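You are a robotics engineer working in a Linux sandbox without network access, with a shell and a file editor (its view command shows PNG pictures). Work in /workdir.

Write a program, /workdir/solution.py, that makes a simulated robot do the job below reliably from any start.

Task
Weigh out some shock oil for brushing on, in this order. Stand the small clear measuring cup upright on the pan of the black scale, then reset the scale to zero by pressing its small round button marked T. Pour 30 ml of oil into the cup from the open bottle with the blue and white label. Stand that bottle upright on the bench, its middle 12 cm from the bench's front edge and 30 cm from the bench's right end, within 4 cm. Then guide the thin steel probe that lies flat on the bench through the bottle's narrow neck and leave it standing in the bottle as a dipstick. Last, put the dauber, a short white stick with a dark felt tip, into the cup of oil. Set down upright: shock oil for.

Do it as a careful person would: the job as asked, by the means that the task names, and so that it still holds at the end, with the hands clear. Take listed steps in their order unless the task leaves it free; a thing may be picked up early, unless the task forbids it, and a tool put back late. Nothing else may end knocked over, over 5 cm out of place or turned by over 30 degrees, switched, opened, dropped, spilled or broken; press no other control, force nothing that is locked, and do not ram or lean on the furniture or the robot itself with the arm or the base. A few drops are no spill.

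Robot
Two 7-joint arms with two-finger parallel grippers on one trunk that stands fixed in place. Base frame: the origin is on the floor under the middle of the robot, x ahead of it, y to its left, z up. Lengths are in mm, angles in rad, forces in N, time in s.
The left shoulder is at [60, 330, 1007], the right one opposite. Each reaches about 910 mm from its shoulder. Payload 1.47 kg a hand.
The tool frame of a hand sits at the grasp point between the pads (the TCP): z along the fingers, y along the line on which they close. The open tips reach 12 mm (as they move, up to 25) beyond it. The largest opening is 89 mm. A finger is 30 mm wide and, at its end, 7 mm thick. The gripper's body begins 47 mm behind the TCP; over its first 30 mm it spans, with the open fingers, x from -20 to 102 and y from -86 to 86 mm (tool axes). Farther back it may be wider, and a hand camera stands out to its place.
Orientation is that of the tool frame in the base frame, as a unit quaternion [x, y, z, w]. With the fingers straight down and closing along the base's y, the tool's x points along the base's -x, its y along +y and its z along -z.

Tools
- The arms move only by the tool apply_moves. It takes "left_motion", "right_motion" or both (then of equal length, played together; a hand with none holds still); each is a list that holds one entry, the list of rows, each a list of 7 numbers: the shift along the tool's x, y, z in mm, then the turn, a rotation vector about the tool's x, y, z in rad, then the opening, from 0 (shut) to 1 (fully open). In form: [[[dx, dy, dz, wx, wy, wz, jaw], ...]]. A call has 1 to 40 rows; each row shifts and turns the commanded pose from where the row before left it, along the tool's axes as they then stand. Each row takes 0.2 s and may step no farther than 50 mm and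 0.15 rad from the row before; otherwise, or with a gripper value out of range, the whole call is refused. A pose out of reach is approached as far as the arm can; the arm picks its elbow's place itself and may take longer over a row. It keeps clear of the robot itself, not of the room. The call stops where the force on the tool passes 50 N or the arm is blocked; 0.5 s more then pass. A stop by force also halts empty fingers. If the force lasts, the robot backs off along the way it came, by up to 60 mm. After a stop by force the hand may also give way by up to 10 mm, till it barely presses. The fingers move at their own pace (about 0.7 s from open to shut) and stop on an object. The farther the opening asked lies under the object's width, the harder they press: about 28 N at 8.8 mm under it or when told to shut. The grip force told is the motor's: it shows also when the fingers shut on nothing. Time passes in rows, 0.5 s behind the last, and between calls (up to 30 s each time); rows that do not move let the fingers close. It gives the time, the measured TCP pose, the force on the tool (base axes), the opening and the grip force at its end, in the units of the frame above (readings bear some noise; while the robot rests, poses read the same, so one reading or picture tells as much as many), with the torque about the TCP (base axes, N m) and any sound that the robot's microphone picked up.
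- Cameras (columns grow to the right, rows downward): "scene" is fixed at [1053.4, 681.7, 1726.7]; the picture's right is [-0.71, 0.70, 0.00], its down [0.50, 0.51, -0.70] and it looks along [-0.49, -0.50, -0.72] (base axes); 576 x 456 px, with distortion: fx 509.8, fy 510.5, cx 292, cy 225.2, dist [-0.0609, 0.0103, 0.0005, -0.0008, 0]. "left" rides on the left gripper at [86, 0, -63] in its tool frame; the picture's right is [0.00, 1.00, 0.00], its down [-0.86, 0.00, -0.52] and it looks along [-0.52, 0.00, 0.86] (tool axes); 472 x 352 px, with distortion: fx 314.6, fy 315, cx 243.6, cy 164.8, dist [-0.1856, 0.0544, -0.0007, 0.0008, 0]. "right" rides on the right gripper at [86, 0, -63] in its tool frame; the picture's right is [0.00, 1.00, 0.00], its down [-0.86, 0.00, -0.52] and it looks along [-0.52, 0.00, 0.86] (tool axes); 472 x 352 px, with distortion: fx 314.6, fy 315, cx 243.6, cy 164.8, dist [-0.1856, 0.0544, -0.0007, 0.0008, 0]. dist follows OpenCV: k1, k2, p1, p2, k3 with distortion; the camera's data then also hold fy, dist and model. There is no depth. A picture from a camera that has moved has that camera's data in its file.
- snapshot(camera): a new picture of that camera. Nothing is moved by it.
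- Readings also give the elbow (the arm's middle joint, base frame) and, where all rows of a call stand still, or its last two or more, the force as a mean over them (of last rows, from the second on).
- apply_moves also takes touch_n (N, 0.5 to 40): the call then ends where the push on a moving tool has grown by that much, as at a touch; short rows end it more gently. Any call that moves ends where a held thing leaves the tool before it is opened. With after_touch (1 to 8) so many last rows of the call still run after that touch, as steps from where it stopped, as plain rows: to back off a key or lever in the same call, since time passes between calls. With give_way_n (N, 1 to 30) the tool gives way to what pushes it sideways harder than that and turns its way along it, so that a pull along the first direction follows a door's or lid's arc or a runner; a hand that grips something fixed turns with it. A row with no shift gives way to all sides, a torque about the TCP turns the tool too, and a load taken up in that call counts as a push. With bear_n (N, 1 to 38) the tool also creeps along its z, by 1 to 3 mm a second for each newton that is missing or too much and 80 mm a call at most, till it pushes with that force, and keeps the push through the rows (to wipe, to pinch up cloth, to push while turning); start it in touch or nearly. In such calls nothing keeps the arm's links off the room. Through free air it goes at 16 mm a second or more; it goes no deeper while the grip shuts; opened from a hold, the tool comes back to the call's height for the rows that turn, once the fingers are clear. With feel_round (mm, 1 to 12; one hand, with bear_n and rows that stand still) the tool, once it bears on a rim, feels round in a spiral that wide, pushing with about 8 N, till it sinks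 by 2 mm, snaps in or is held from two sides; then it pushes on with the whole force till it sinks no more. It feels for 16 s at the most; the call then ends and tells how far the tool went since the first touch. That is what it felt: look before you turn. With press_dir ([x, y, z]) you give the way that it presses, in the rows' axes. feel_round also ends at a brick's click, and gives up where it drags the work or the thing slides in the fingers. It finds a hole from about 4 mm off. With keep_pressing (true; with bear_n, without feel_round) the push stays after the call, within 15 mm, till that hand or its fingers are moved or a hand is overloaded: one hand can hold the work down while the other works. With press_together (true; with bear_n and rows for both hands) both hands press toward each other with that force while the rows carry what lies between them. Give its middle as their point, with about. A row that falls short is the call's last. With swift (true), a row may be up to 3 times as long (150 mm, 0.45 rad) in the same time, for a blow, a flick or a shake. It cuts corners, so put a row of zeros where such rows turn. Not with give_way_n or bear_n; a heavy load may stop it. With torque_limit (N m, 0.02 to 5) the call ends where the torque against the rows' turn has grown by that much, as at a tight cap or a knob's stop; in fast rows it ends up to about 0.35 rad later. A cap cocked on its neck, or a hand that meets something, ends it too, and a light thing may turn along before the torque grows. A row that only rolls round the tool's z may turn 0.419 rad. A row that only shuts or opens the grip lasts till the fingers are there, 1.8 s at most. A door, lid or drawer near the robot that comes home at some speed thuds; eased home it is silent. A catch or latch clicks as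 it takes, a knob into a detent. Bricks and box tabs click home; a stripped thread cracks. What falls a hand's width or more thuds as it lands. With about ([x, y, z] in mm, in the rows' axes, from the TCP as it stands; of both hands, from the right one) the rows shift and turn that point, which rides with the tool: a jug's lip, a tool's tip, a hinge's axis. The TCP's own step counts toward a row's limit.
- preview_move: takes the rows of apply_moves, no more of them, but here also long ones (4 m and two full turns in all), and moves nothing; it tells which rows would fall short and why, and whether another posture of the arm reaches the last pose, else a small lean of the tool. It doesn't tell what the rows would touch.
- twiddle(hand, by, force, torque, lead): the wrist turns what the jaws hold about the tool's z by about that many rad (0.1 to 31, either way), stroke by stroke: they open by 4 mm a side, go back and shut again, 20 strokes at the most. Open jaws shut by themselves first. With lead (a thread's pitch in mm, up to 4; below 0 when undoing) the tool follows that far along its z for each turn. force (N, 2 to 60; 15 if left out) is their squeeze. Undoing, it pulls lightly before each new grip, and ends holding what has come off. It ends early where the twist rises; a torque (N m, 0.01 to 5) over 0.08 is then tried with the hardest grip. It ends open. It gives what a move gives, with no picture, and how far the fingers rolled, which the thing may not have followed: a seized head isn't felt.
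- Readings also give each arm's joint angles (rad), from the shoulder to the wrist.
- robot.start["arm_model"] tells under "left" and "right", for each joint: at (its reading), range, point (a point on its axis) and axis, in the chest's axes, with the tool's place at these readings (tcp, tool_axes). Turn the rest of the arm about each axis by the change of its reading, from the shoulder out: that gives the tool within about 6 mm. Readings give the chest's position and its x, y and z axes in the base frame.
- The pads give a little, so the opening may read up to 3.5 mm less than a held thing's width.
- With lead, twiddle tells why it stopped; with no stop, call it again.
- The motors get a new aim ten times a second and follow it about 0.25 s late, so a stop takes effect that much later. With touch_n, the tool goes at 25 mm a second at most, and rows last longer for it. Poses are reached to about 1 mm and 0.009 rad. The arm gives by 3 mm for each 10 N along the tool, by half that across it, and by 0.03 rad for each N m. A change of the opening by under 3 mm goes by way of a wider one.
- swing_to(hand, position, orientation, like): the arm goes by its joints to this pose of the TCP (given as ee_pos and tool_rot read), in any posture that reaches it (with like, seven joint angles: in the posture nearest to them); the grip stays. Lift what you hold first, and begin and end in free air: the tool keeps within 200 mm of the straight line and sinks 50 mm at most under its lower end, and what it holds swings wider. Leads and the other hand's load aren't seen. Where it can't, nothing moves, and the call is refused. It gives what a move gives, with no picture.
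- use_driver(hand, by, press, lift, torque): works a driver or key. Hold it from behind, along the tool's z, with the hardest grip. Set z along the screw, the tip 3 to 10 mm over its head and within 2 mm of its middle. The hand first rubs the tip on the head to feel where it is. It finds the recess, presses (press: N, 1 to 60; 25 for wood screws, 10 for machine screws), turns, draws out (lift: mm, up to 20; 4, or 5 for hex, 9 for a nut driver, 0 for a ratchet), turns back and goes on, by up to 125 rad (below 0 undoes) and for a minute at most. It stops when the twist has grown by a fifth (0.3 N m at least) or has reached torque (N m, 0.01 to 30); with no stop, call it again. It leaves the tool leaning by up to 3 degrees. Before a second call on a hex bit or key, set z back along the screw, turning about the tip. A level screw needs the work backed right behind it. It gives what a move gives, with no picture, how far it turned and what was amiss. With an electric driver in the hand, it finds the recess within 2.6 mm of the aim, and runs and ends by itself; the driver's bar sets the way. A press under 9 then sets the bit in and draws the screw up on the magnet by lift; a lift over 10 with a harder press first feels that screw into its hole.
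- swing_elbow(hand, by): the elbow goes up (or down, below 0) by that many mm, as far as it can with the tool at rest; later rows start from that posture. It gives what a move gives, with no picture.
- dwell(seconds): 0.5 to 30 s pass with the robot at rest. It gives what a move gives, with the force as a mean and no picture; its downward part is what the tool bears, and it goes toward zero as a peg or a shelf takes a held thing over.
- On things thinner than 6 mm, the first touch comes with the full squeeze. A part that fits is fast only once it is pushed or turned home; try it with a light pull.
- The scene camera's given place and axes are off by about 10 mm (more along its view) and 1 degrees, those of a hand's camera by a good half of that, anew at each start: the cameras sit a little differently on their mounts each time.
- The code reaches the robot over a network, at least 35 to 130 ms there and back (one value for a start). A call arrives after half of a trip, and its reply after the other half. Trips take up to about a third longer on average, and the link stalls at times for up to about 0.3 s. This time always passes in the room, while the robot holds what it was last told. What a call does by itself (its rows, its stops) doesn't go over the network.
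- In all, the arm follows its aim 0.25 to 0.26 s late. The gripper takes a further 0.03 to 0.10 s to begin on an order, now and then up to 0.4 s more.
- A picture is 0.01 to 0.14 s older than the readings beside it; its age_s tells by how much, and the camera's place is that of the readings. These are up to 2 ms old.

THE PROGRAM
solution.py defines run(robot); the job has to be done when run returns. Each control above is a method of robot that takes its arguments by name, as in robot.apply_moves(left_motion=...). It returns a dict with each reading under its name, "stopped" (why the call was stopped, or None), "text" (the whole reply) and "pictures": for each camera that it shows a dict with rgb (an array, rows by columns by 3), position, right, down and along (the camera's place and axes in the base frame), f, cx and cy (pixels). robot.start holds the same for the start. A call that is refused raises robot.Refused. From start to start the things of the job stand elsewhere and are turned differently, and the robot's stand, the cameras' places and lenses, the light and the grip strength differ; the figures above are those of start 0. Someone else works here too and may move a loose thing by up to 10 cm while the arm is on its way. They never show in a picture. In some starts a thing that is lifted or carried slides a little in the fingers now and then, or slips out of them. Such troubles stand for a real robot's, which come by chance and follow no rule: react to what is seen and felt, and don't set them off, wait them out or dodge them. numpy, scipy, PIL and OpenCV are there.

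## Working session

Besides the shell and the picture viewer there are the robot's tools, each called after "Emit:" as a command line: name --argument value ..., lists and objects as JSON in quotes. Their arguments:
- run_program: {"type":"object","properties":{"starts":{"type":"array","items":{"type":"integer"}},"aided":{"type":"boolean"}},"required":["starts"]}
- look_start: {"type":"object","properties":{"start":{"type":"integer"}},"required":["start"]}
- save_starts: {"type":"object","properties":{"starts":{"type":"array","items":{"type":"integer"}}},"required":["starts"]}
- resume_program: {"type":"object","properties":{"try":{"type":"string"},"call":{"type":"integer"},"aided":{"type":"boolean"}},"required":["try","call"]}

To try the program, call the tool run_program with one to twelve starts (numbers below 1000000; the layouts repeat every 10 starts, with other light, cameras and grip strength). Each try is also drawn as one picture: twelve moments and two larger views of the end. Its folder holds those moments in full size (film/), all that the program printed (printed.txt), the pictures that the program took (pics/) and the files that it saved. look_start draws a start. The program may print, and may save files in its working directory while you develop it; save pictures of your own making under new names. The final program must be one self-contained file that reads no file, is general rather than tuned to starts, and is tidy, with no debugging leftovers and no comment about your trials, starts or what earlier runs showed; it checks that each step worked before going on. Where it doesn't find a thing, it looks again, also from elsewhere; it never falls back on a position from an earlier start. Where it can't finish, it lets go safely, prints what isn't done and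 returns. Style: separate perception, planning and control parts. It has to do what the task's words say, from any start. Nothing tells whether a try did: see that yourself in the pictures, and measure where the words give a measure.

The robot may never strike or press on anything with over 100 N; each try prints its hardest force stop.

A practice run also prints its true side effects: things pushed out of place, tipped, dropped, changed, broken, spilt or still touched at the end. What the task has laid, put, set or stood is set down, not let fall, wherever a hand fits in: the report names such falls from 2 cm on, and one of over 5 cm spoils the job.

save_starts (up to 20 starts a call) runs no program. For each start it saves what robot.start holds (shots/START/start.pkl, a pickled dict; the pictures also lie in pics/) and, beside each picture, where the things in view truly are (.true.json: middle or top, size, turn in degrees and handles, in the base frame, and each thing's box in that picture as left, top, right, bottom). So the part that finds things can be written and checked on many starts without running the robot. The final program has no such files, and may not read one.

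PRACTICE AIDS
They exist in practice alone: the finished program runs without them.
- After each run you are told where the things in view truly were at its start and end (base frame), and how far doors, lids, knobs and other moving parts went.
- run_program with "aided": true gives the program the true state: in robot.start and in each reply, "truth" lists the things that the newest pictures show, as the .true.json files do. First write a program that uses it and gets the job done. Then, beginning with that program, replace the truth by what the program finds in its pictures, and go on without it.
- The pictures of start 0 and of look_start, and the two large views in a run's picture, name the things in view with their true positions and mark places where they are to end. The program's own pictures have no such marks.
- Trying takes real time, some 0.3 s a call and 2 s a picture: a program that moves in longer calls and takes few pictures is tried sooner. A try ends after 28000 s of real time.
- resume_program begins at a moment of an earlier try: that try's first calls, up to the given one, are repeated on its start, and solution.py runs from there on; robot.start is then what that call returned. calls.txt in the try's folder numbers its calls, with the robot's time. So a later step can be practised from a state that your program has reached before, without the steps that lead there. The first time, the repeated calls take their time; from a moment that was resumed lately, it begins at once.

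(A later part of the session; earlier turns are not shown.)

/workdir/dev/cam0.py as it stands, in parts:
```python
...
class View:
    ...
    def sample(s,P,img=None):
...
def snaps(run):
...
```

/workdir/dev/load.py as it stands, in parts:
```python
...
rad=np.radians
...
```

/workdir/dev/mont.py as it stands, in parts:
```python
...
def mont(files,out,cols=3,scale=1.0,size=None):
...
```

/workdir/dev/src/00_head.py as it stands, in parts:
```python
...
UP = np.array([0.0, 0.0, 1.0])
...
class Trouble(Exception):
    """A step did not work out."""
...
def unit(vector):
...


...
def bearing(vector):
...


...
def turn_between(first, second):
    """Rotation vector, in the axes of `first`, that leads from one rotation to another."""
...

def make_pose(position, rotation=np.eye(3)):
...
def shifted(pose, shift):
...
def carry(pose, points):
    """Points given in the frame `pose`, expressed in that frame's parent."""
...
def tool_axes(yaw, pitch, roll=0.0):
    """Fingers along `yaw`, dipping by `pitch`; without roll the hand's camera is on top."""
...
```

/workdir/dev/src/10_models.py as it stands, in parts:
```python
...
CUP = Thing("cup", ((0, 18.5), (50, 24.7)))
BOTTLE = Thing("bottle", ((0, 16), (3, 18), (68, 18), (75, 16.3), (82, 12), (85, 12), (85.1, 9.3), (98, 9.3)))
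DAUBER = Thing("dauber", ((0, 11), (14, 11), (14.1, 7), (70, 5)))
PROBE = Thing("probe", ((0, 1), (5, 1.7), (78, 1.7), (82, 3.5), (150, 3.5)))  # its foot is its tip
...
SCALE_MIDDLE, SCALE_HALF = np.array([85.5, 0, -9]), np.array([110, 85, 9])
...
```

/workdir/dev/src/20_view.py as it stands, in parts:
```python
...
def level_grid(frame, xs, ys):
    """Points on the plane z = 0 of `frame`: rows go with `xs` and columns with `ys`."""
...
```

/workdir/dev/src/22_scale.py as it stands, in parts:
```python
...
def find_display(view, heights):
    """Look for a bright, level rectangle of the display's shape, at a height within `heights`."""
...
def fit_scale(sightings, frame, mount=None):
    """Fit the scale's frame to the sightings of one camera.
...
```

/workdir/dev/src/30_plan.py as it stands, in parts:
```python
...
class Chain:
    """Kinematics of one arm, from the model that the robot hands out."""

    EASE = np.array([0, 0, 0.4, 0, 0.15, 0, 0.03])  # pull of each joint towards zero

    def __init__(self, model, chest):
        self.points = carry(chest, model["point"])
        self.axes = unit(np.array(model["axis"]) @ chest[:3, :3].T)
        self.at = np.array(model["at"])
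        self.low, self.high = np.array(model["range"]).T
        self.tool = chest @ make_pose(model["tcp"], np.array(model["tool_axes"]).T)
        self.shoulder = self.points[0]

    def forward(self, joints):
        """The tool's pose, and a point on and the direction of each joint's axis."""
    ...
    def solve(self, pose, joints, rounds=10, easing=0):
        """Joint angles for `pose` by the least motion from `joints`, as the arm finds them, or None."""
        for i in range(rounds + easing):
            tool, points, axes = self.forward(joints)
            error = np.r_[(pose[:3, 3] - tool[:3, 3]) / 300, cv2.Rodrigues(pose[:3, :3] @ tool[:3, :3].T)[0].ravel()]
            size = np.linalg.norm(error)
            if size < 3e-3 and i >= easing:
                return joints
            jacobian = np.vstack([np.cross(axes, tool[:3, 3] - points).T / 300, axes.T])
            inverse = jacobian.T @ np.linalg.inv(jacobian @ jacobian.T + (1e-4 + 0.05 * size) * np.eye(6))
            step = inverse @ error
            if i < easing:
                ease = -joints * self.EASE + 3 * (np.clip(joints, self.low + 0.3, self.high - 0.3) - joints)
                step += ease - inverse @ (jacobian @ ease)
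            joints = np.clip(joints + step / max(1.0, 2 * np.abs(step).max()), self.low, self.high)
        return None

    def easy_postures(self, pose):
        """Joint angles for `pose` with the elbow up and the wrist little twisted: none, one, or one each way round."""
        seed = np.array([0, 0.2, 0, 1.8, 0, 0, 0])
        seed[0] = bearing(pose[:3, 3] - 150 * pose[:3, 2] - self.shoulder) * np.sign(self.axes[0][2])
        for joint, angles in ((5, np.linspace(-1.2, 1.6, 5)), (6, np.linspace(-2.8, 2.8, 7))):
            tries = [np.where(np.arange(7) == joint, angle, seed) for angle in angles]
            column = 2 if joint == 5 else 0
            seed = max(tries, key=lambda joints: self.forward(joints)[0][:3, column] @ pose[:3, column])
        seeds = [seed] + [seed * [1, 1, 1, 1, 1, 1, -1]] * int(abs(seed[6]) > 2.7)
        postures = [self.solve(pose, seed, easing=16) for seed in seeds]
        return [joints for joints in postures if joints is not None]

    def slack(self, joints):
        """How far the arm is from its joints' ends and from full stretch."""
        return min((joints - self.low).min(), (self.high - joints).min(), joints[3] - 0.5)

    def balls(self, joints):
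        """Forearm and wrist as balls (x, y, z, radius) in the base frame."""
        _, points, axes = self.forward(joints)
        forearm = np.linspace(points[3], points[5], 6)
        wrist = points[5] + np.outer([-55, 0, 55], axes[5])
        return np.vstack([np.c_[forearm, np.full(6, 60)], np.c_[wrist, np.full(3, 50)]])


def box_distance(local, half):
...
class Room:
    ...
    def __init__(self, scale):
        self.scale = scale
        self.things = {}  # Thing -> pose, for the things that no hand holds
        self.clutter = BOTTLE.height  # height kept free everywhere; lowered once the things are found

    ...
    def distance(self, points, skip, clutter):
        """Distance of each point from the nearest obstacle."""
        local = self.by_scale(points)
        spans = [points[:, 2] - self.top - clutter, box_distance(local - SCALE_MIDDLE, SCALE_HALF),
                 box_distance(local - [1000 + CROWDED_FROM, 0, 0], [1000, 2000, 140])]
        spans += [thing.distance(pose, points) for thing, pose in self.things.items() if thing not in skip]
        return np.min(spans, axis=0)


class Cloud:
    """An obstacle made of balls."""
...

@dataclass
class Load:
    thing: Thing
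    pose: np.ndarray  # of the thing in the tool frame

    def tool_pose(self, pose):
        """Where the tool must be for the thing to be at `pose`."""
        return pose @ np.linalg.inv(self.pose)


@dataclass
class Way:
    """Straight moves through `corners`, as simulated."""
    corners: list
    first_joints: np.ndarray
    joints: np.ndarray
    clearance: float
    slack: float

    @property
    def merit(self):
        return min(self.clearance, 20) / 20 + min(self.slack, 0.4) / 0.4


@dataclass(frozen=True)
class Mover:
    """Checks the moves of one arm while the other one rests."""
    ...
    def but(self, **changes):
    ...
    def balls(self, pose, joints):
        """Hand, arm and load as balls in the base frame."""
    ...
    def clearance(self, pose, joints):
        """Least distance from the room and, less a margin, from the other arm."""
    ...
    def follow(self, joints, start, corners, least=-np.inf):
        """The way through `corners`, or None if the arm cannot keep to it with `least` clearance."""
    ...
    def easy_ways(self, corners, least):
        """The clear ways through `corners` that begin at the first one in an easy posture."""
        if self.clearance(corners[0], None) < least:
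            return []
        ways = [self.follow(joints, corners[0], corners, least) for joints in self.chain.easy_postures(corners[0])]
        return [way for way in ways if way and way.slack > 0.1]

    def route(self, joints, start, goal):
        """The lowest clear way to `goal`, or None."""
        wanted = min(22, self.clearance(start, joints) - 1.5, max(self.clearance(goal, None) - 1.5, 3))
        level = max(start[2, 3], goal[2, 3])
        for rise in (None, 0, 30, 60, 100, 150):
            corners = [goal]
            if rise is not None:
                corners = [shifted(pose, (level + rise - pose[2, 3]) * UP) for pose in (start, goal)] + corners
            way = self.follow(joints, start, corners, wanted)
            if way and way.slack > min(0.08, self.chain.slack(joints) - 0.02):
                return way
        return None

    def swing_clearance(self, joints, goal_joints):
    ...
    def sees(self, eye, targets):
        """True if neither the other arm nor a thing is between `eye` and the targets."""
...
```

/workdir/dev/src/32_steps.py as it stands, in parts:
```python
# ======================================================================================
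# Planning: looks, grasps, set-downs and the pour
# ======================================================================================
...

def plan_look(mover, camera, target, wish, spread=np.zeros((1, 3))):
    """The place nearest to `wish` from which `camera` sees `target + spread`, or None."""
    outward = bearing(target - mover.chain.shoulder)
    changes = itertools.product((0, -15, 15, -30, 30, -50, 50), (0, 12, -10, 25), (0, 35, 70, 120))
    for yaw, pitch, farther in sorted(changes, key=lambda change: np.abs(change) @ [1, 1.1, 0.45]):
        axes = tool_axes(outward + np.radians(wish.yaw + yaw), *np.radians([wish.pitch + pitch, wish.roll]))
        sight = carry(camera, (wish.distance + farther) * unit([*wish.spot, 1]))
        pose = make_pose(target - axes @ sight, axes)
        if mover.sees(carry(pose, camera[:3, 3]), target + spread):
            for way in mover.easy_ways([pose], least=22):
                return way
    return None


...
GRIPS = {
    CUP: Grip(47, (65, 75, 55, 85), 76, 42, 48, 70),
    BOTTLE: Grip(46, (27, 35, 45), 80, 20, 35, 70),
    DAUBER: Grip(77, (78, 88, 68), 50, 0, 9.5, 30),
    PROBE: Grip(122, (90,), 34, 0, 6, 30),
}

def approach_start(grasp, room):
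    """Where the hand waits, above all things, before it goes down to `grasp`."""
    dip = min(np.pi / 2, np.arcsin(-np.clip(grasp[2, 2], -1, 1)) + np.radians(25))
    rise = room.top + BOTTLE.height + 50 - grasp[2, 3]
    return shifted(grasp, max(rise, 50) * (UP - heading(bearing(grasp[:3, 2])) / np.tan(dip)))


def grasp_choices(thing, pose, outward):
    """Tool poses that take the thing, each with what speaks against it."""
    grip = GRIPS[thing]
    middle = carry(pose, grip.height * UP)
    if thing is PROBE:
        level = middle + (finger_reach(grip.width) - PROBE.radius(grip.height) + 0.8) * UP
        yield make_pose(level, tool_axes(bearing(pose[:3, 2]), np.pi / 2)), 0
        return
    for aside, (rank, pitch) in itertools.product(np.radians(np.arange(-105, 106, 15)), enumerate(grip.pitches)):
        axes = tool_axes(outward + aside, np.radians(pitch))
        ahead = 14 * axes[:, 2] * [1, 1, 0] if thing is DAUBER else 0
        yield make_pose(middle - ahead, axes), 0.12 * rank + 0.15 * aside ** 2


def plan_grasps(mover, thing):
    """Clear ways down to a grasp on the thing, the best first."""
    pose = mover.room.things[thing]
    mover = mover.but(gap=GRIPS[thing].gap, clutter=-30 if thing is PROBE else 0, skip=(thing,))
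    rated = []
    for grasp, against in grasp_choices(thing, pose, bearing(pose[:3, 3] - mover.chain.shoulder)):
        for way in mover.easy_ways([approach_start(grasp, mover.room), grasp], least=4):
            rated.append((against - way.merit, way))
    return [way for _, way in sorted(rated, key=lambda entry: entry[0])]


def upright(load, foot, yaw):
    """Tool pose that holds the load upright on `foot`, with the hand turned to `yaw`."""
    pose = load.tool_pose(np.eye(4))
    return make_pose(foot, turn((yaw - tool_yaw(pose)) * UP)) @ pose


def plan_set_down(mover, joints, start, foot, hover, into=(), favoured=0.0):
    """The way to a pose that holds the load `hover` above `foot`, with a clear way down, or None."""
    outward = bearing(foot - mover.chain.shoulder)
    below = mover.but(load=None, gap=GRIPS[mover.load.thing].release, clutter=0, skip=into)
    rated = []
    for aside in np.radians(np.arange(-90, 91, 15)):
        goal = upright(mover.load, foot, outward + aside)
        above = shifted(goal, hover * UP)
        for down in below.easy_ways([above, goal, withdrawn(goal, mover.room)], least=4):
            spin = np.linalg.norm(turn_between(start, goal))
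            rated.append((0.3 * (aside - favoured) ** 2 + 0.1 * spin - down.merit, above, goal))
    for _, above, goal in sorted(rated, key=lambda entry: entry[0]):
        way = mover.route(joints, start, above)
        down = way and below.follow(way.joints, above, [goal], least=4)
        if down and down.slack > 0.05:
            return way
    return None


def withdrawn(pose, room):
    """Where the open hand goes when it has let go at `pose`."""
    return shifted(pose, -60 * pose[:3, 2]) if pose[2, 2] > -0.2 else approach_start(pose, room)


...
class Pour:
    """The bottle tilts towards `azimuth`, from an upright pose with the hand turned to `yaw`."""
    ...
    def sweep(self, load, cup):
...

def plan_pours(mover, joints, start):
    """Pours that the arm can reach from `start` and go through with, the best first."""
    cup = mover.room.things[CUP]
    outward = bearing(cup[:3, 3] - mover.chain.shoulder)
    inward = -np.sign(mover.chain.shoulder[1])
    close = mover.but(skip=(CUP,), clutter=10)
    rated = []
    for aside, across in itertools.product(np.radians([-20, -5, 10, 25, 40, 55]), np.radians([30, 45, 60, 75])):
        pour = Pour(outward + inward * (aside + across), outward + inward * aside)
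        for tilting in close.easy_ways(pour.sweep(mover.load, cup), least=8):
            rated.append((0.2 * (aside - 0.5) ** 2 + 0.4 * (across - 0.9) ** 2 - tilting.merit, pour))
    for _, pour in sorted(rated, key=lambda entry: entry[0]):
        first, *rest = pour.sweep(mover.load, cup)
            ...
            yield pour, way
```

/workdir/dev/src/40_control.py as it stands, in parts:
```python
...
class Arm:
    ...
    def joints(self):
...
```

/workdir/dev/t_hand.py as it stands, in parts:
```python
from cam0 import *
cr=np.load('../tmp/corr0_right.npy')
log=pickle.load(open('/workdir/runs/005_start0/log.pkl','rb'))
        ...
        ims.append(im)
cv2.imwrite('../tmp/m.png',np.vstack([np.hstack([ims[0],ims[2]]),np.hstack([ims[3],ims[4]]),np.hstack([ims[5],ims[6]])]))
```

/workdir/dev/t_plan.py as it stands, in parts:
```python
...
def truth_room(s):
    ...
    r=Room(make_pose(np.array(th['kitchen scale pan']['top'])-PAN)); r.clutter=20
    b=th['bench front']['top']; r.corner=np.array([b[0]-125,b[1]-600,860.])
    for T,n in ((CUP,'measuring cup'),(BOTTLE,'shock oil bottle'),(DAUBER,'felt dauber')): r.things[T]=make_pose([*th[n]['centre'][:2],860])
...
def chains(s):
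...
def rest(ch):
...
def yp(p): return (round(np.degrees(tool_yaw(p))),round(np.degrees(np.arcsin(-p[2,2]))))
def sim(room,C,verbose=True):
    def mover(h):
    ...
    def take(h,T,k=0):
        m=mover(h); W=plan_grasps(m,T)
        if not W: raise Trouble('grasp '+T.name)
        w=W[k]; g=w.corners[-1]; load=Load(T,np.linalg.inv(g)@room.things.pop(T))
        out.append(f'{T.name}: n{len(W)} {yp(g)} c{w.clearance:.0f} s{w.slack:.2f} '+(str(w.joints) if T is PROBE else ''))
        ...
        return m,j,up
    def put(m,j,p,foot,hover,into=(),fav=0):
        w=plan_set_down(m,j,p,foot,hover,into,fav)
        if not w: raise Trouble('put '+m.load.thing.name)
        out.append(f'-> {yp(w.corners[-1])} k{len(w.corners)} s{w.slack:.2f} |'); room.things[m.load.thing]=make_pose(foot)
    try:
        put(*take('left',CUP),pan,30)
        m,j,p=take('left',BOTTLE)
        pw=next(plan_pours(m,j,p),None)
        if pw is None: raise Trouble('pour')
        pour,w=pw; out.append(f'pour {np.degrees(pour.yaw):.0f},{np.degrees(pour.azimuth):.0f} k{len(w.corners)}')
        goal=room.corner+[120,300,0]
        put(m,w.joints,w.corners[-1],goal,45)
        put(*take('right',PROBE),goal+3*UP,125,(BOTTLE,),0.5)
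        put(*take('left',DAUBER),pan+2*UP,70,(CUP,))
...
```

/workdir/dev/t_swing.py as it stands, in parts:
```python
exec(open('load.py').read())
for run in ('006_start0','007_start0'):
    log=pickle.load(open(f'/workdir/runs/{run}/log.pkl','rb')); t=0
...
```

```bash
cd /workdir/dev; python3 - <<'E'
s=open('src/30_plan.py').read()
s=s.replace('''    EASE = np.array([0, 0, 0.4, 0, 0.15, 0, 0.03])  # pull of each joint towards zero
''','''    EASE = np.array([0, 0, 0.4, 0, 0.15, 0, 0.01])  # pull of each joint towards zero
''')
old=s[s.index("            if i < easing:\n"):s.index("            joints = np.clip(joints + step")]
s=s.replace(old,'''            if i < easing:
                step += self.easing_step(joints, np.linalg.svd(jacobian)[2][-1])
''')
s=s.replace('''    def easy_postures(self''','''    def easing_step(self, joints, free):
        """A step along `free`, which leaves the tool in place, to less twist and away from the joints' ends."""
        excess = joints - np.clip(joints, self.low + 0.3, self.high - 0.3)
        pull, stiffness = self.EASE * joints + 20 * excess, self.EASE + 20 * (excess != 0)
        return free * np.clip(-0.6 * (free @ pull) / (free ** 2 @ stiffness + 0.05), -0.25, 0.25)

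    def easy_postures(self''')
open('src/30_plan.py','w').write(s)

s=open('src/32_steps.py').read()
s=s.replace("# Planning: looks, grasps, set-downs and the pour","# Planning: travel, looks, grasps, set-downs and the pour")
s=s.replace('''@dataclass(frozen=True)
class Look:''','''@dataclass
class Swing:
    """A move by the joints."""
    pose: np.ndarray
    joints: np.ndarray


def plan_travel(mover, joints, start, way):
    """Ways and swings that bring the arm to the beginning of `way`, able to go along it, or None."""
    goal = way.corners[0]
    stays_upright = mover.load is not None and mover.load.thing in (CUP, BOTTLE)
    direct = mover.route(joints, start, goal)
    if direct and (stays_upright or np.abs(direct.joints - way.first_joints).max() < 0.45):
        onward = mover.follow(direct.joints, goal, way.corners)
        if onward and onward.slack > 0.08:
            return [direct]
    for height in () if stays_upright else (200, 260, 320):
        high = [shifted(pose, max(20, mover.room.top + height - pose[2, 3]) * UP) for pose in (start, goal)]
        rise, descent = mover.route(joints, start, high[0]), mover.route(way.first_joints, goal, high[1])
        if rise and descent and mover.swing_clearance(rise.joints, descent.joints) > 45:
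            return [rise, Swing(high[1], descent.joints), replace(way, corners=[goal])]
    return None


@dataclass(frozen=True)
class Look:''')
old=s[s.index("def plan_look("):s.index("@dataclass(frozen=True)\nclass Grip")]
s=s.replace(old,'''def plan_looks(mover, camera, target, wish, spread):
    """Places from which `camera` sees the points `target + spread`, the nearest to `wish` first."""
    outward = bearing(target - mover.chain.shoulder)
    changes = itertools.product((0, -15, 15, -30, 30, -50, 50), (0, 12, -10, 25), (0, 35, 70, 120))
    for yaw, pitch, farther in sorted(changes, key=lambda change: np.abs(change) @ [1, 1.1, 0.45]):
        axes = tool_axes(outward + np.radians(wish.yaw + yaw), *np.radians([wish.pitch + pitch, wish.roll]))
        sight = carry(camera, (wish.distance + farther) * unit([*wish.spot, 1]))
        pose = make_pose(target - axes @ sight, axes)
        if mover.sees(carry(pose, camera[:3, 3]), target + spread):
            yield from mover.easy_ways([pose], least=22)


''')
old=s[s.index("def plan_set_down("):s.index("def withdrawn(")]
s=s.replace(old,'''def plan_set_downs(mover, start, foot, hover, into=(), favoured=0.0):
    """Clear ways on which the load goes down by `hover` to `foot` and the hand withdraws, the best first."""
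    outward = bearing(foot - mover.chain.shoulder)
    below = mover.but(load=None, gap=GRIPS[mover.load.thing].release, clutter=0, skip=into)
    rated = []
    for aside in np.radians(np.arange(-90, 91, 15)):
        goal = upright(mover.load, foot, outward + aside)
        against = 0.3 * (aside - favoured) ** 2 + 0.1 * np.linalg.norm(turn_between(start, goal))
        for way in below.easy_ways([shifted(goal, hover * UP), goal, withdrawn(goal, mover.room)], least=4):
            rated.append((against - way.merit, way))
    return best_first(rated)


''')
s=s.replace("    return [way for _, way in sorted(rated, key=lambda entry: entry[0])]","    return best_first(rated)")
s=s.replace('''def approach_start(''','''def best_first(rated):
    return [choice for _, choice in sorted(rated, key=lambda entry: entry[0])]


def approach_start(''')
old=s[s.index("def plan_pours("):]
s=s.replace(old,'''def plan_pours(mover):
    """Pours that the arm can go through with, each with its way, the best first."""
    cup = mover.room.things[CUP]
    outward = bearing(cup[:3, 3] - mover.chain.shoulder)
    inward = -np.sign(mover.chain.shoulder[1])
    rated = []
    for aside, across in itertools.product(np.radians([-20, -5, 10, 25, 40, 55]), np.radians([30, 45, 60, 75])):
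        pour = Pour(outward + inward * (aside + across), outward + inward * aside)
        for way in mover.but(skip=(CUP,), clutter=10).easy_ways(pour.sweep(mover.load, cup), least=8):
            rated.append((0.2 * (aside - 0.5) ** 2 + 0.4 * (across - 0.9) ** 2 - way.merit, (pour, way)))
    return best_first(rated)

''')
open('src/32_steps.py','w').write(s)
s=open('t_plan.py').read()
old=s[s.index("    def put("):s.index("    try:")]
s=s.replace(old,'''    def put(m,j,p,foot,hover,into=(),fav=0):
        for k,w in enumerate(plan_set_downs(m,p,foot,hover,into,fav)):
            legs=plan_travel(m,j,p,w)
            if legs: break
        else: raise Trouble('put '+m.load.thing.name)
        out.append(f'-> {yp(w.corners[1])} k{k} l{len(legs)} s{w.slack:.2f} |'); room.things[m.load.thing]=make_pose(foot)
''')
old=s[s.index("        pw=next("):s.index("        goal=room.corner")]
s=s.replace(old,'''        for k,(pour,w) in enumerate(plan_pours(m)):
            legs=plan_travel(m,j,p,w)
            if legs: break
        else: raise Trouble('pour')
        out.append(f'pour {np.degrees(pour.yaw):.0f},{np.degrees(pour.azimuth):.0f} k{k} s{w.slack:.2f} c{w.clearance:.0f}'); w=legs[-1]
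''')
open('t_plan.py','w').write(s)
E
python3 t_plan.py
```

```text
0 cup: n56 (-39, 65) c24 s1.18  -> (-30, 65) k0 l1 s1.14 | bottle: n45 (-40, 27) c26 s0.44  pour -55,-100 k0 s1.08 c29 -> (-44, 27) k0 l1 s1.04 | FAIL grasp probe 9.5
1 cup: n27 (9, 75) c18 s0.86  -> (-9, 75) k0 l1 s0.73 | bottle: n33 (12, 27) c26 s0.61  pour -49,-94 k0 s1.14 c29 -> (-39, 27) k0 l1 s1.05 | probe: n2 (180, 90) c31 s0.26 [ 1.23  0.77 -1.36  1.9   0.82  1.19  2.71] -> (92, 0) k0 l3 s0.80 | dauber: n45 (8, 78) c52 s1.13  -> (-9, 78) k0 l1 s0.57 | 12.9
2 cup: n58 (-14, 65) c25 s1.18  -> (-28, 65) k0 l1 s0.90 | bottle: n27 (-11, 27) c26 s0.96  pour -53,-98 k0 s1.03 c29 -> (-42, 27) k0 l1 s1.07 | probe: n2 (180, 90) c31 s0.26 [ 1.09  0.62 -1.25  1.93  0.67  1.1   2.7 ] -> (87, 0) k0 l3 s0.78 | dauber: n41 (1, 78) c52 s0.82  -> (-28, 78) k0 l1 s0.38 | 13.8
3 cup: n35 (-39, 65) c19 s0.98  -> (-30, 65) k0 l1 s1.14 | bottle: n24 (67, 27) c26 s0.81  pour -55,-100 k0 s1.08 c29 -> (-44, 27) k0 l1 s1.04 | FAIL grasp probe 10.3
4 cup: n51 (-11, 65) c25 s0.90  -> (-24, 65) k0 l1 s1.03 | bottle: n39 (-6, 27) c26 s0.53  pour -49,-94 k0 s1.14 c29 -> (-39, 27) k0 l1 s1.05 | probe: n2 (180, 90) c31 s0.26 [ 1.23  0.77 -1.36  1.9   0.82  1.19  2.71] -> (92, 0) k0 l3 s0.80 | dauber: n45 (24, 78) c52 s1.16  -> (-9, 78) k0 l1 s0.57 | 14.8
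5 cup: n57 (-8, 65) c25 s1.21  -> (-9, 65) k0 l1 s1.00 | bottle: n27 (-7, 27) c26 s0.93  pour -49,-94 k0 s1.14 c29 -> (-39, 27) k0 l1 s1.05 | probe: n2 (180, 90) c31 s0.26 [ 1.23  0.77 -1.36  1.91  0.82  1.19  2.71] -> (92, 0) k0 l3 s0.80 | dauber: n45 (10, 78) c52 s0.97  -> (-9, 78) k0 l1 s0.57 | 14.1
6 cup: n56 (-15, 65) c25 s1.21  -> (-26, 65) k0 l1 s0.59 | bottle: n27 (-7, 27) c26 s1.03  pour -51,-96 k0 s0.77 c29 -> (-40, 27) k0 l1 s0.84 | probe: n2 (180, 90) c31 s0.24 [-0.8   0.66  1.03  1.72 -0.62  1.13 -2.73] -> (-64, 0) k1 l3 s0.77 | dauber: n45 (10, 78) c52 s0.95  FAIL put dauber 13.9
7 cup: n5 (-9, 75) c13 s0.53  -> (-13, 75) k0 l1 s0.56 | bottle: n22 (-41, 27) c26 s0.72  pour -53,-98 k0 s1.03 c29 -> (-42, 27) k0 l1 s1.07 | probe: n2 (180, 90) c31 s0.26 [ 1.09  0.62 -1.25  1.93  0.67  1.1   2.7 ] -> (87, 0) k0 l3 s0.78 | dauber: n45 (-20, 78) c38 s1.18  -> (-28, 78) k0 l1 s0.38 | 13.2
8 cup: n54 (-43, 65) c19 s1.09  -> (-37, 65) k0 l1 s0.72 | bottle: n24 (-18, 27) c26 s1.10  pour -47,-92 k0 s0.90 c29 -> (-37, 27) k0 l1 s1.03 | probe: n2 (180, 90) c31 s0.25 [-0.57  0.56  0.82  1.71 -0.46  1.07 -2.74] FAIL put probe 10.6
9 cup: n25 (-11, 75) c21 s0.65  -> (-24, 75) k0 l1 s0.75 | bottle: n39 (-6, 27) c26 s0.53  pour -49,-94 k0 s1.14 c29 -> (-39, 27) k0 l1 s1.05 | probe: n2 (180, 90) c31 s0.26 [ 1.23  0.77 -1.36  1.91  0.82  1.19  2.71] -> (92, 0) k0 l3 s0.80 | dauber: n45 (-18, 78) c38 s1.05  -> (-24, 78) k0 l1 s0.59 | 14.1
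```

```bash
cd /workdir/dev; python3 - <<'E'
s=open('src/30_plan.py').read()
s=s.replace('''    EASE = np.array([0, 0, 0.4, 0, 0.15, 0, 0.01])  # pull of each joint towards zero
''','''    EASE = np.array([0, 0, 0.4, 0, 0.15, 0, 0.01])  # pull of each joint towards zero
    MARGIN = np.array([0.4] * 6 + [0.14])           # liked distance from each joint's ends
''')
s=s.replace("np.clip(joints, self.low + 0.3, self.high - 0.3)","np.clip(joints, self.low + self.MARGIN, self.high - self.MARGIN)")
old=s[s.index("    def slack(self"):s.index("    def balls(self, joints)")]
s=s.replace(old,'''    def slack(self, joints):
        """1 if the arm is well away from its joints' ends and from full stretch, down to 0 if it is there."""
        ends = np.minimum(joints - self.low, self.high - joints) / self.MARGIN
        return min(1.0, ends.min(), (joints[3] - 0.5) / 0.5)

''')
s=s.replace("min(self.slack, 0.4) / 0.4","self.slack")
s=s.replace("way.slack > 0.1]","way.slack > 0.25]").replace("way.slack > min(0.08, self.chain.slack(joints) - 0.02)","way.slack > min(0.2, self.chain.slack(joints) - 0.05)")
open('src/30_plan.py','w').write(s)

s=open('src/32_steps.py').read()
s=s.replace("onward.slack > 0.08","onward.slack > 0.2")
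old=s[s.index("@dataclass(frozen=True)\nclass Grip"):s.index("def best_first")]
s=s.replace(old,'''@dataclass(frozen=True)
class Grip:
    """How a thing is taken."""
    height: float   # on the thing's axis
    pad: tuple      # the point of the tool frame that is put there
    pitches: tuple  # degrees, the best first
    gap: float      # for the approach
    opening: float  # asked for while holding
    width: float    # that the fingers read while holding
    release: float  # opening that sets the thing free


GRIPS = {
    CUP: Grip(47, (0, 0, 0), (65, 75, 55, 85), 76, 42, 48, 70),
    BOTTLE: Grip(46, (0, 0, 0), (27, 35, 45), 80, 20, 35, 70),
    DAUBER: Grip(60, (-7, 0, 18.5), (68, 58, 78, 48), 50, 0, 9.5, 30),
    PROBE: Grip(122, (0, 0, 22), (90,), 34, 0, 6, 30),
}


''')
old=s[s.index("def grasp_choices("):s.index("def upright(")]
s=s.replace(old,'''def grasp_pose(thing, pose, yaw, degrees):
    grip, axes = GRIPS[thing], tool_axes(yaw, np.radians(degrees))
    return make_pose(carry(pose, grip.height * UP) - axes @ grip.pad, axes)


def plan_grasps(mover, thing, destination):
    """Clear ways down to grasps with which the thing can be brought over `destination`, the best first."""
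    pose, grip, chain = mover.room.things[thing], GRIPS[thing], mover.chain
    mover = mover.but(gap=grip.gap, clutter=-30 if thing is PROBE else 0, skip=(thing,))
    if thing is PROBE:  # across the handle, with the camera at its end
        yaws = [(bearing(pose[:3, 2]) + askew, 2 * abs(askew)) for askew in np.radians([0, -4, 4, -8, 8])]
    else:
        outward = bearing(pose[:3, 3] - chain.shoulder)
        yaws = [(outward + aside, 0.15 * aside ** 2) for aside in np.radians(np.arange(-105, 106, 15))]
    rated = []
    for rank, pitch in enumerate(grip.pitches):
        there = grasp_pose(thing, make_pose(destination + 70 * UP), bearing(destination - chain.shoulder), pitch)
        reach = max(map(chain.slack, chain.easy_postures(there)), default=-1)
        for yaw, against in yaws:
            grasp = grasp_pose(thing, pose, yaw, pitch)
            for way in mover.easy_ways([approach_start(grasp, mover.room), grasp], least=4):
                rated.append((0.12 * rank + against + 0.2 * abs(way.joints[2]) - way.merit - reach, way))
    return best_first(rated)


''')
open('src/32_steps.py','w').write(s)
s=open('t_plan.py').read()
s=s.replace("plan_grasps(m,T)","plan_grasps(m,T,pan if T in (CUP,DAUBER) else room.corner+[120,300,0])")
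s=s.replace("        for k,w in enumerate(plan_set_downs(","        if m.load.thing is PROBE and DBG: print([(yp(w.corners[1])[0],round(w.clearance),round(w.slack,2)) for w in plan_set_downs(m,p,foot,hover,into,fav)])\n        for k,w in enumerate(plan_set_downs(")
s=s.replace("def yp(","DBG=True\ndef yp(")
open('t_plan.py','w').write(s)
E
python3 t_plan.py | cut -c1-600
```

```text
[(89, 65, 1.0), (104, 65, 1.0), (-61, 47, 1.0), (-76, 27, 1.0)]
0 cup: n56 (-39, 65) c24 s1.00  -> (-30, 65) k0 l1 s1.00 | bottle: n45 (-25, 27) c26 s1.00  pour -55,-115 k1 s1.00 c28 -> (-44, 27) k0 l1 s1.00 | probe: n1 (172, 90) c31 s0.47 [ 0.1   0.1  -0.08  2.18  0.01  0.87 -2.99] -> (89, 0) k0 l1 s1.00 | dauber: n60 (9, 68) c53 s1.00  -> (-15, 68) k0 l1 s1.00 | 15.3
[(92, 65, 1.0), (107, 54, np.float64(0.54)), (-58, 47, 1.0), (-73, 30, np.float64(0.53))]
1 cup: n27 (9, 75) c18 s1.00  -> (-9, 75) k0 l1 s1.00 | bottle: n33 (12, 27) c26 s1.00  pour -49,-94 k0 s1.00 c29 -> (-39, 27) k0 l1 s1.00 | probe: n10 (172, 90) c31 s1.00 [ 0.11  0.26  0.01  1.96 -0.    0.93 -2.89] -> (92, 0) k0 l1 s1.00 | dauber: n60 (8, 68) c53 s1.00  -> (-9, 68) k0 l1 s1.00 | 14.5
[(87, 65, 1.0), (102, 60, np.float64(0.8)), (-63, 47, 1.0), (-78, 26, np.float64(0.8))]
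2 cup: n58 (-14, 65) c25 s1.00  -> (-28, 65) k0 l1 s1.00 | bottle: n27 (-11, 27) c26 s1.00  pour -53,-98 k0 s1.00 c29 -> (-42, 27) k0 l1 s1.00 | probe: n10 (172, 90) c31 s0.70 [-0.2   0.26  0.24  1.97 -0.07  0.92 -2.93] -> (87, 0) k0 l1 s1.00 | dauber: n50 (1, 68) c53 s1.00  -> (-13, 68) k0 l1 s1.00 | 14.9
[(89, 65, 1.0), (104, 65, 1.0), (-61, 47, 1.0), (-76, 27, 1.0)]
3 cup: n33 (-39, 65) c19 s1.00  -> (-30, 65) k0 l1 s1.00 | bottle: n24 (67, 27) c26 s1.00  pour -55,-100 k0 s1.00 c29 -> (-44, 27) k0 l1 s1.00 | probe: n1 (172, 90) c31 s0.48 [ 0.09  0.1  -0.07  2.17  0.01  0.87 -2.99] -> (89, 0) k0 l1 s1.00 | dauber: n60 (-6, 68) c53 s1.00  -> (-15, 68) k0 l1 s1.00 | 15.7
[(92, 65, 1.0), (107, 54, np.float64(0.53)), (-58, 47, 1.0), (-73, 30, np.float64(0.53))]
4 cup: n51 (-11, 65) c25 s1.00  -> (-24, 65) k0 l1 s1.00 | bottle: n39 (-6, 27) c26 s1.00  pour -49,-94 k0 s1.00 c29 -> (-39, 27) k0 l1 s1.00 | probe: n10 (172, 90) c31 s1.00 [ 0.11  0.26  0.01  1.96 -0.    0.93 -2.89] -> (92, 0) k0 l1 s1.00 | dauber: n60 (24, 68) c53 s1.00  -> (-9, 68) k0 l1 s1.00 | 17.2
[(92, 65, 1.0), (107, 54, np.float64(0.53)), (-58, 47, 1.0), (-73, 30, np.float64(0.53))]
5 cup: n57 (-8, 65) c25 s1.00  -> (-9, 65) k0 l1 s1.00 | bottle: n27 (-7, 27) c26 s1.00  pour -49,-94 k0 s1.00 c29 -> (-39, 27) k0 l1 s1.00 | probe: n10 (172, 90) c31 s1.00 [ 0.11  0.26  0.01  1.96 -0.    0.92 -2.89] -> (92, 0) k0 l1 s1.00 | dauber: n56 (10, 68) c53 s1.00  -> (-9, 68) k0 l1 s1.00 | 16.3
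[(86, 65, 1.0), (-64, 47, 1.0)]
6 cup: n56 (-15, 65) c25 s1.00  -> (-26, 65) k0 l1 s1.00 | bottle: n27 (-7, 27) c26 s1.00  pour -51,-96 k0 s1.00 c29 -> (-40, 27) k0 l1 s1.00 | probe: n10 (172, 90) c31 s0.85 [-0.17  0.41  0.22  1.75 -0.1   0.99 -2.92] -> (-64, 0) k1 l3 s1.00 | dauber: n56 (10, 58) c52 s1.00  -> (-11, 58) k0 l1 s1.00 | 16.3
[(87, 65, 1.0), (102, 60, np.float64(0.79)), (-63, 47, 1.0), (-78, 25, np.float64(0.8))]
7 cup: n5 (-9, 75) c13 s1.00  -> (-13, 75) k0 l1 s1.00 | bottle: n22 (-41, 27) c26 s1.00  pour -53,-98 k0 s1.00 c29 -> (-42, 27) k0 l1 s1.00 | probe: n10 (172, 90) c31 s0.70 [-0.2   0.26  0.23  1.97 -0.07  0.92 -2.93] -> (87, 0) k0 l1 s1.00 | dauber: n60 (-20, 68) c38 s1.00  -> (-28, 68) k0 l1 s1.00 | 14.0
[(-59, 48, 1.0)]
8 cup: n54 (-43, 65) c19 s1.00  -> (-37, 65) k0 l1 s1.00 | bottle: n24 (-18, 27) c26 s1.00  pour -47,-92 k0 s1.00 c29 -> (-37, 27) k0 l1 s1.00 | probe: n10 (176, 90) c31 s0.89 [-0.04  0.42  0.16  1.73 -0.08  1.   -2.91] -> (-59, 0) k0 l3 s1.00 | dauber: n60 (-9, 68) c53 s1.00  -> (-22, 68) k0 l1 s1.00 | 14.4
[(92, 65, 1.0), (107, 54, np.float64(0.53)), (-58, 47, 1.0), (-73, 13, np.float64(0.53))]
9 cup: n25 (-11, 75) c21 s1.00  -> (-24, 75) k0 l1 s1.00 | bottle: n39 (-6, 27) c26 s1.00  pour -49,-94 k0 s1.00 c29 -> (-39, 27) k0 l1 s1.00 | probe: n10 (172, 90) c31 s1.00 [ 0.11  0.26  0.01  1.96 -0.    0.92 -2.88] -> (92, 0) k0 l1 s1.00 | dauber: n60 (-18, 68) c38 s1.00  -> (-24, 68) k0 l1 s1.00 | 14.5
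```

```bash
cd /workdir/dev; cat > t_p2.py <<'E'
from t_plan import *
for s in (0,1,8,6):
    room=truth_room(s); C=chains(s); ch=C['right']; goal=room.corner+[120,300,0]
    print(s,goal)
    for yaw in (0,15,30,45,60,75,90):
        o=[]
        for z in (125,250):
            p=make_pose(goal+z*UP,tool_axes(rad(yaw),0)); p=shifted(p,-22*p[:3,2])
            o+=[(j,round(ch.slack(j),2)) for j in ch.easy_postures(p)] or [None]
        print(yaw,*o)
print(ch.forward(np.zeros(7)))
E
python3 t_p2.py | sed 's/np.float64//g; s/array//g'
```

```text
0 [ 600. -200.  860.]
0 (([ 1.14,  0.63, -0.74,  2.57,  0.48, -1.31,  0.32]), (0.87)) (([ 0.51,  0.07, -0.  ,  2.55,  0.57, -1.12, -0.27]), 1.0)
15 (([-0.03,  0.49,  0.26,  2.58, -0.06, -1.48, -0.12]), (0.44)) (([ 0.2 ,  0.02,  0.  ,  2.63, -0.07, -1.08,  0.03]), 1.0)
30 (([-0.63,  0.6 ,  0.64,  2.54, -0.59, -1.3 , -0.23]), (0.9)) (([-0.08,  0.09,  0.  ,  2.52, -0.67, -1.14,  0.32]), 1.0)
45 (([-0.54,  0.62,  0.36,  2.32, -1.06, -1.28,  0.1 ]), (0.95)) (([-0.21,  0.26, -0.02,  2.26, -1.1 , -1.26,  0.55]), (1.0))
60 (([-0.57,  0.75,  0.34,  1.99, -1.47, -1.28,  0.39]), (0.95)) (([-0.56,  0.47,  0.33,  1.93, -1.48, -1.28,  0.73]), (0.93))
75 (([-0.63,  0.98,  0.51,  1.56, -1.89, -1.29,  0.73]), (0.91)) (([-0.69,  0.78,  0.62,  1.49, -1.9 , -1.3 ,  1.01]), (0.89))
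90 (([-0.43,  0.59,  0.19,  1.76,  1.31,  1.69, -2.35]), 1.0) (([-0.4 ,  0.4 ,  0.14,  1.71,  1.39,  1.77, -2.12]), 1.0)
1 [ 650. -150.  860.]
0 (([ 0.77,  0.61, -0.26,  2.3 ,  0.57, -1.28, -0.01]), (0.95)) (([ 0.58,  0.25, -0.01,  2.29,  0.66, -1.07, -0.35]), 1.0)
15 (([ 0.45,  0.56, -0.14,  2.37,  0.07, -1.35,  0.06]), (0.76)) (([ 0.33,  0.18, -0.  ,  2.41,  0.08, -1.02, -0.04]), 1.0)
30 (([-0.17,  0.6 ,  0.31,  2.33, -0.45, -1.29, -0.06]), (0.92)) (([ 0.07,  0.22,  0.01,  2.34, -0.52, -1.05,  0.27]), 1.0)
45 (([-0.21,  0.67,  0.17,  2.13, -0.91, -1.27,  0.21]), (0.97)) (([-0.06,  0.37, -0.03,  2.09, -0.99, -1.16,  0.57]), 1.0)
60 (([-0.31,  0.82,  0.2 ,  1.79, -1.33, -1.27,  0.48]), (0.96)) (([-0.22,  0.57,  0.08,  1.73, -1.35, -1.27,  0.81]), (0.97))
75 (([-0.4 ,  1.08,  0.4 ,  1.28, -1.79, -1.29,  0.83]), (0.91)) (([-0.41,  0.89,  0.43,  1.19, -1.81, -1.3 ,  1.12]), (0.89))
90 None None
8 [ 700. -150.  860.]
0 (([ 0.47,  0.68,  0.02,  2.1 ,  0.51, -1.25, -0.18]), 1.0) (([ 0.52,  0.37, -0.01,  2.12,  0.61, -1.  , -0.36]), 1.0)
15 (([ 0.28,  0.64,  0.  ,  2.19,  0.02, -1.26, -0.01]), 1.0) (([ 0.29,  0.3 , -0.  ,  2.23,  0.03, -0.96, -0.02]), 1.0)
30 (([ 0.1 ,  0.67, -0.01,  2.12, -0.46, -1.25,  0.16]), 1.0) (([ 0.05,  0.35,  0.01,  2.14, -0.56, -1.  ,  0.33]), 1.0)
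45 (([-0.05,  0.77, -0.01,  1.88, -0.91, -1.26,  0.38]), (0.99)) (([-0.04,  0.51, -0.06,  1.85, -1.02, -1.12,  0.67]), 1.0)
60 (([-0.21,  0.95,  0.1 ,  1.48, -1.33, -1.27,  0.66]), (0.96)) (([-0.13,  0.74, -0.02,  1.41, -1.35, -1.27,  0.96]), (0.97))
75 (([-0.21,  1.42,  0.26,  0.49, -1.78, -1.4 ,  1.24]), (-0.01)) None
90 None None
6 [ 700. -200.  860.]
0 (([ 0.41,  0.64, -0.06,  2.19,  0.38, -1.27, -0.08]), (0.98)) (([ 0.39,  0.31, -0.01,  2.22,  0.46, -1.  , -0.26]), 1.0)
15 (([ 0.11,  0.62,  0.05,  2.23, -0.12, -1.28,  0.  ]), (0.95)) (([ 0.14,  0.27,  0.01,  2.27, -0.14, -0.98,  0.08]), 1.0)
30 (([-0.07,  0.67,  0.03,  2.12, -0.6 , -1.26,  0.18]), (0.99)) (([-0.07,  0.36,  0.  ,  2.12, -0.71, -1.04,  0.41]), 1.0)
45 (([-0.21,  0.79,  0.04,  1.85, -1.04, -1.27,  0.41]), (0.98)) (([-0.12,  0.53, -0.1 ,  1.8 , -1.11, -1.19,  0.74]), 1.0)
60 (([-0.35,  0.99,  0.18,  1.41, -1.46, -1.28,  0.71]), (0.95)) (([-0.31,  0.78,  0.11,  1.33, -1.48, -1.28,  1.01]), (0.95))
75 None None
90 (([-0.42,  0.93,  0.31,  1.24,  1.24,  1.63, -2.13]), 1.0) (([-0.41,  0.77,  0.3 ,  1.19,  1.31,  1.68, -1.92]), 1.0)
(([[  -1.  ,   -0.  ,    0.  ,  -41.01],
       [   0.  ,   -1.  ,   -0.  , -330.2 ],
       [   0.  ,   -0.  ,    1.  , 1889.22],
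       [   0.  ,    0.  ,    0.  ,    1.  ]]), ([[  59.93, -330.21, 1006.9 ],
       [  59.93, -330.21, 1006.9 ],
       [  59.98, -330.2 , 1299.91],
       [ 112.45, -330.17, 1299.92],
       [  35.  , -330.21, 1642.42],
       [  35.  , -330.21, 1642.42],
       [ -41.01, -330.18, 1739.42]]), ([[ 0.,  0.,  1.],
       [ 0.,  1.,  0.],
       [ 0.,  0.,  1.],
       [ 0.,  1.,  0.],
       [ 0., -0.,  1.],
       [ 0.,  1.,  0.],
       [ 0., -0.,  1.]]))
```

```bash
cd /workdir/dev; cat > t_p2.py <<'E'
from t_plan import *
for s in (8,):
    room=truth_room(s); C=chains(s); ch=C['right']; goal=room.corner+[120,300,3]
    o=C['left']; p=rest(o); b=Mover(o,room,None,89,None,20).balls(p,o.easy_postures(p)[0])
    m=Mover(ch,room,Cloud(b),30,None,0)
    g=grasp_pose(PROBE,room.things[PROBE],np.pi,90); load=Load(PROBE,np.linalg.inv(g)@room.things[PROBE]); print(load.pose)
    for yaw in (0,15,30,45,60,75,90):
        G=upright(load,goal,rad(yaw)); cs=[shifted(G,125*UP),G,withdrawn(G,room)]
        print(yaw,yp(G),[round(m.clearance(c,None)) for c in cs],[ (w and (w.joints,w.clearance,w.slack)) for w in [m.follow(j,cs[0],cs) for j in ch.easy_postures(cs[0])]])
E
python3 t_p2.py | sed 's/np.float64//g; s/array//g'
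```

```text
[[   0.    0.    1. -122.]
 [   0.    1.   -0.    0.]
 [  -1.    0.    0.   22.]
 [   0.    0.    0.    1.]]
0 (0, 0) [192, 67, 67] [(([ 0.52,  0.58,  0.03,  2.31,  0.56, -1.37, -0.15]), (-9.986661314424737), (0.7291435806307744))]
15 (15, 0) [192, 67, 67] [(([ 0.29,  0.54,  0.  ,  2.41,  0.03, -1.38, -0.01]), (-10.851834025760695), (0.6877640014543518))]
30 (30, 0) [189, 67, 67] [(([ 0.05,  0.58, -0.02,  2.33, -0.51, -1.37,  0.13]), (-10.180371601273919), (0.724686146237396))]
45 (45, 0) [185, 61, 60] [(([-0.07,  0.69, -0.1 ,  2.05, -0.96, -1.39,  0.36]), (-16.277005008298943), (0.6758026837885417))]
60 (60, 0) [185, 60, 61] [(([-0.21,  0.89, -0.05,  1.6 , -1.32, -1.43,  0.64]), (-18.69488836399546), (0.5753486513143269))]
75 (75, 0) [185, 60, 67] []
90 (90, 0) [187, 62, 67] []
```

```bash
cd /workdir/dev; python3 - <<'E'
s=open('src/30_plan.py').read()
s=s.replace('''        self.things = {}  # Thing''','''        self.bench = None  # frame at the front right corner of the bench top: x inwards, y to the left
        self.things = {}  # Thing''')
s=s.replace('''        spans = [points[:, 2] - self.top - clutter, box_distance(local - SCALE_MIDDLE, SCALE_HALF),
''','''        above = points[:, 2] - self.top - clutter
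        if self.bench is not None:
            in_front = (self.bench[:3, 3] - points) @ self.bench[:3, 0] - 10
            above = np.where(in_front > 0, np.hypot(in_front, np.maximum(above, 0)), above)
        spans = [above, box_distance(local - SCALE_MIDDLE, SCALE_HALF),
''')
open('src/30_plan.py','w').write(s)
s=open('t_plan.py').read()
s=s.replace("b[1]-600,860.])","b[1]-600,860.]); r.bench=make_pose(r.corner)")
s=s.replace("load=Load(T,np.linalg.inv(g)@room.things.pop(T))","P=room.things.pop(T); load=Load(T,np.linalg.inv(g if T is not PROBE else grasp_pose(T,P,bearing(P[:3,2]),90))@P)")
s=s.replace("(BOTTLE,),0.5)","(BOTTLE,),0.3)").replace("DBG=True","DBG=False")
open('t_plan.py','w').write(s)
E
python3 t_plan.py | cut -c1-600 | sed 's/.*| probe/probe/'
```

```text
probe: n1 (172, 90) c31 s0.47 [ 0.1   0.1  -0.08  2.18  0.01  0.87 -2.99] -> (89, 0) k0 l1 s1.00 | dauber: n60 (9, 68) c53 s1.00  -> (-15, 68) k0 l1 s1.00 | 17.7
probe: n10 (172, 90) c31 s1.00 [ 0.11  0.26  0.01  1.96 -0.    0.93 -2.89] -> (92, 0) k0 l1 s1.00 | dauber: n60 (8, 68) c53 s1.00  -> (-9, 68) k0 l1 s1.00 | 15.2
probe: n10 (172, 90) c31 s0.70 [-0.2   0.26  0.24  1.97 -0.07  0.92 -2.93] -> (87, 0) k0 l1 s1.00 | dauber: n50 (1, 68) c53 s1.00  -> (-13, 68) k0 l1 s1.00 | 14.9
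probe: n1 (172, 90) c31 s0.48 [ 0.09  0.1  -0.07  2.17  0.01  0.87 -2.99] -> (89, 0) k0 l1 s1.00 | dauber: n60 (-6, 68) c53 s1.00  -> (-15, 68) k0 l1 s1.00 | 13.8
probe: n10 (172, 90) c31 s1.00 [ 0.11  0.26  0.01  1.96 -0.    0.93 -2.89] -> (92, 0) k0 l1 s1.00 | dauber: n60 (24, 68) c53 s1.00  -> (-9, 68) k0 l1 s1.00 | 14.8
probe: n10 (172, 90) c31 s1.00 [ 0.11  0.26  0.01  1.96 -0.    0.92 -2.89] -> (92, 0) k0 l1 s1.00 | dauber: n56 (10, 68) c53 s1.00  -> (-9, 68) k0 l1 s1.00 | 16.5
probe: n10 (172, 90) c31 s0.85 [-0.17  0.41  0.22  1.75 -0.1   0.99 -2.92] -> (26, 0) k1 l3 s0.67 | dauber: n56 (10, 58) c52 s1.00  -> (-11, 58) k0 l1 s1.00 | 18.0
probe: n10 (172, 90) c31 s0.70 [-0.2   0.26  0.23  1.97 -0.07  0.92 -2.93] -> (87, 0) k0 l1 s1.00 | dauber: n60 (-20, 68) c38 s1.00  -> (-28, 68) k0 l1 s1.00 | 16.2
probe: n10 (176, 90) c31 s0.89 [-0.04  0.42  0.16  1.73 -0.08  1.   -2.91] -> (31, 0) k0 l3 s0.73 | dauber: n60 (-9, 68) c53 s1.00  -> (-22, 68) k0 l1 s1.00 | 16.3
probe: n10 (172, 90) c31 s1.00 [ 0.11  0.26  0.01  1.96 -0.    0.92 -2.88] -> (92, 0) k0 l1 s1.00 | dauber: n60 (-18, 68) c38 s1.00  -> (-24, 68) k0 l1 s1.00 | 16.0
```

```bash
cd /workdir/dev; cat > t_dig0.py <<'E'
from load import *
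import cam0
m=np.load('../tmp/corr0_right.npy')
out=[];ims=[]
for run in ('007_start0',):
  for i,c,tag,t,p,tr in cam0.snaps(run):
    if c!='right' or tag is None or not (tag.startswith('pour') or tag=='end'): continue
    v=View(p,m); s=find_display(v,(850,930))
    if s is None: print('none',i); continue
    f,_,e=fit_scale([s],make_pose([*s.frame[:2,3],878],s.frame[:3,:3]),m)
    g=v.sample(v.rgb[...,1],level_grid(f,np.arange(12,-12.01,-0.25),np.arange(30,-30.01,-0.25)))
    out.append((i,g)); im=cv2.cvtColor(np.clip(g,0,255).astype(np.uint8),cv2.COLOR_GRAY2BGR); cv2.putText(im,str(len(out)-1),(2,14),0,0.5,(0,0,255),1); ims.append(im)
pickle.dump(out,open('../tmp/disp7.pkl','wb'))
mont(ims,'../tmp/m.png',8,size=(200,80))
E
python3 t_dig0.py
```

```text
(no output)
```

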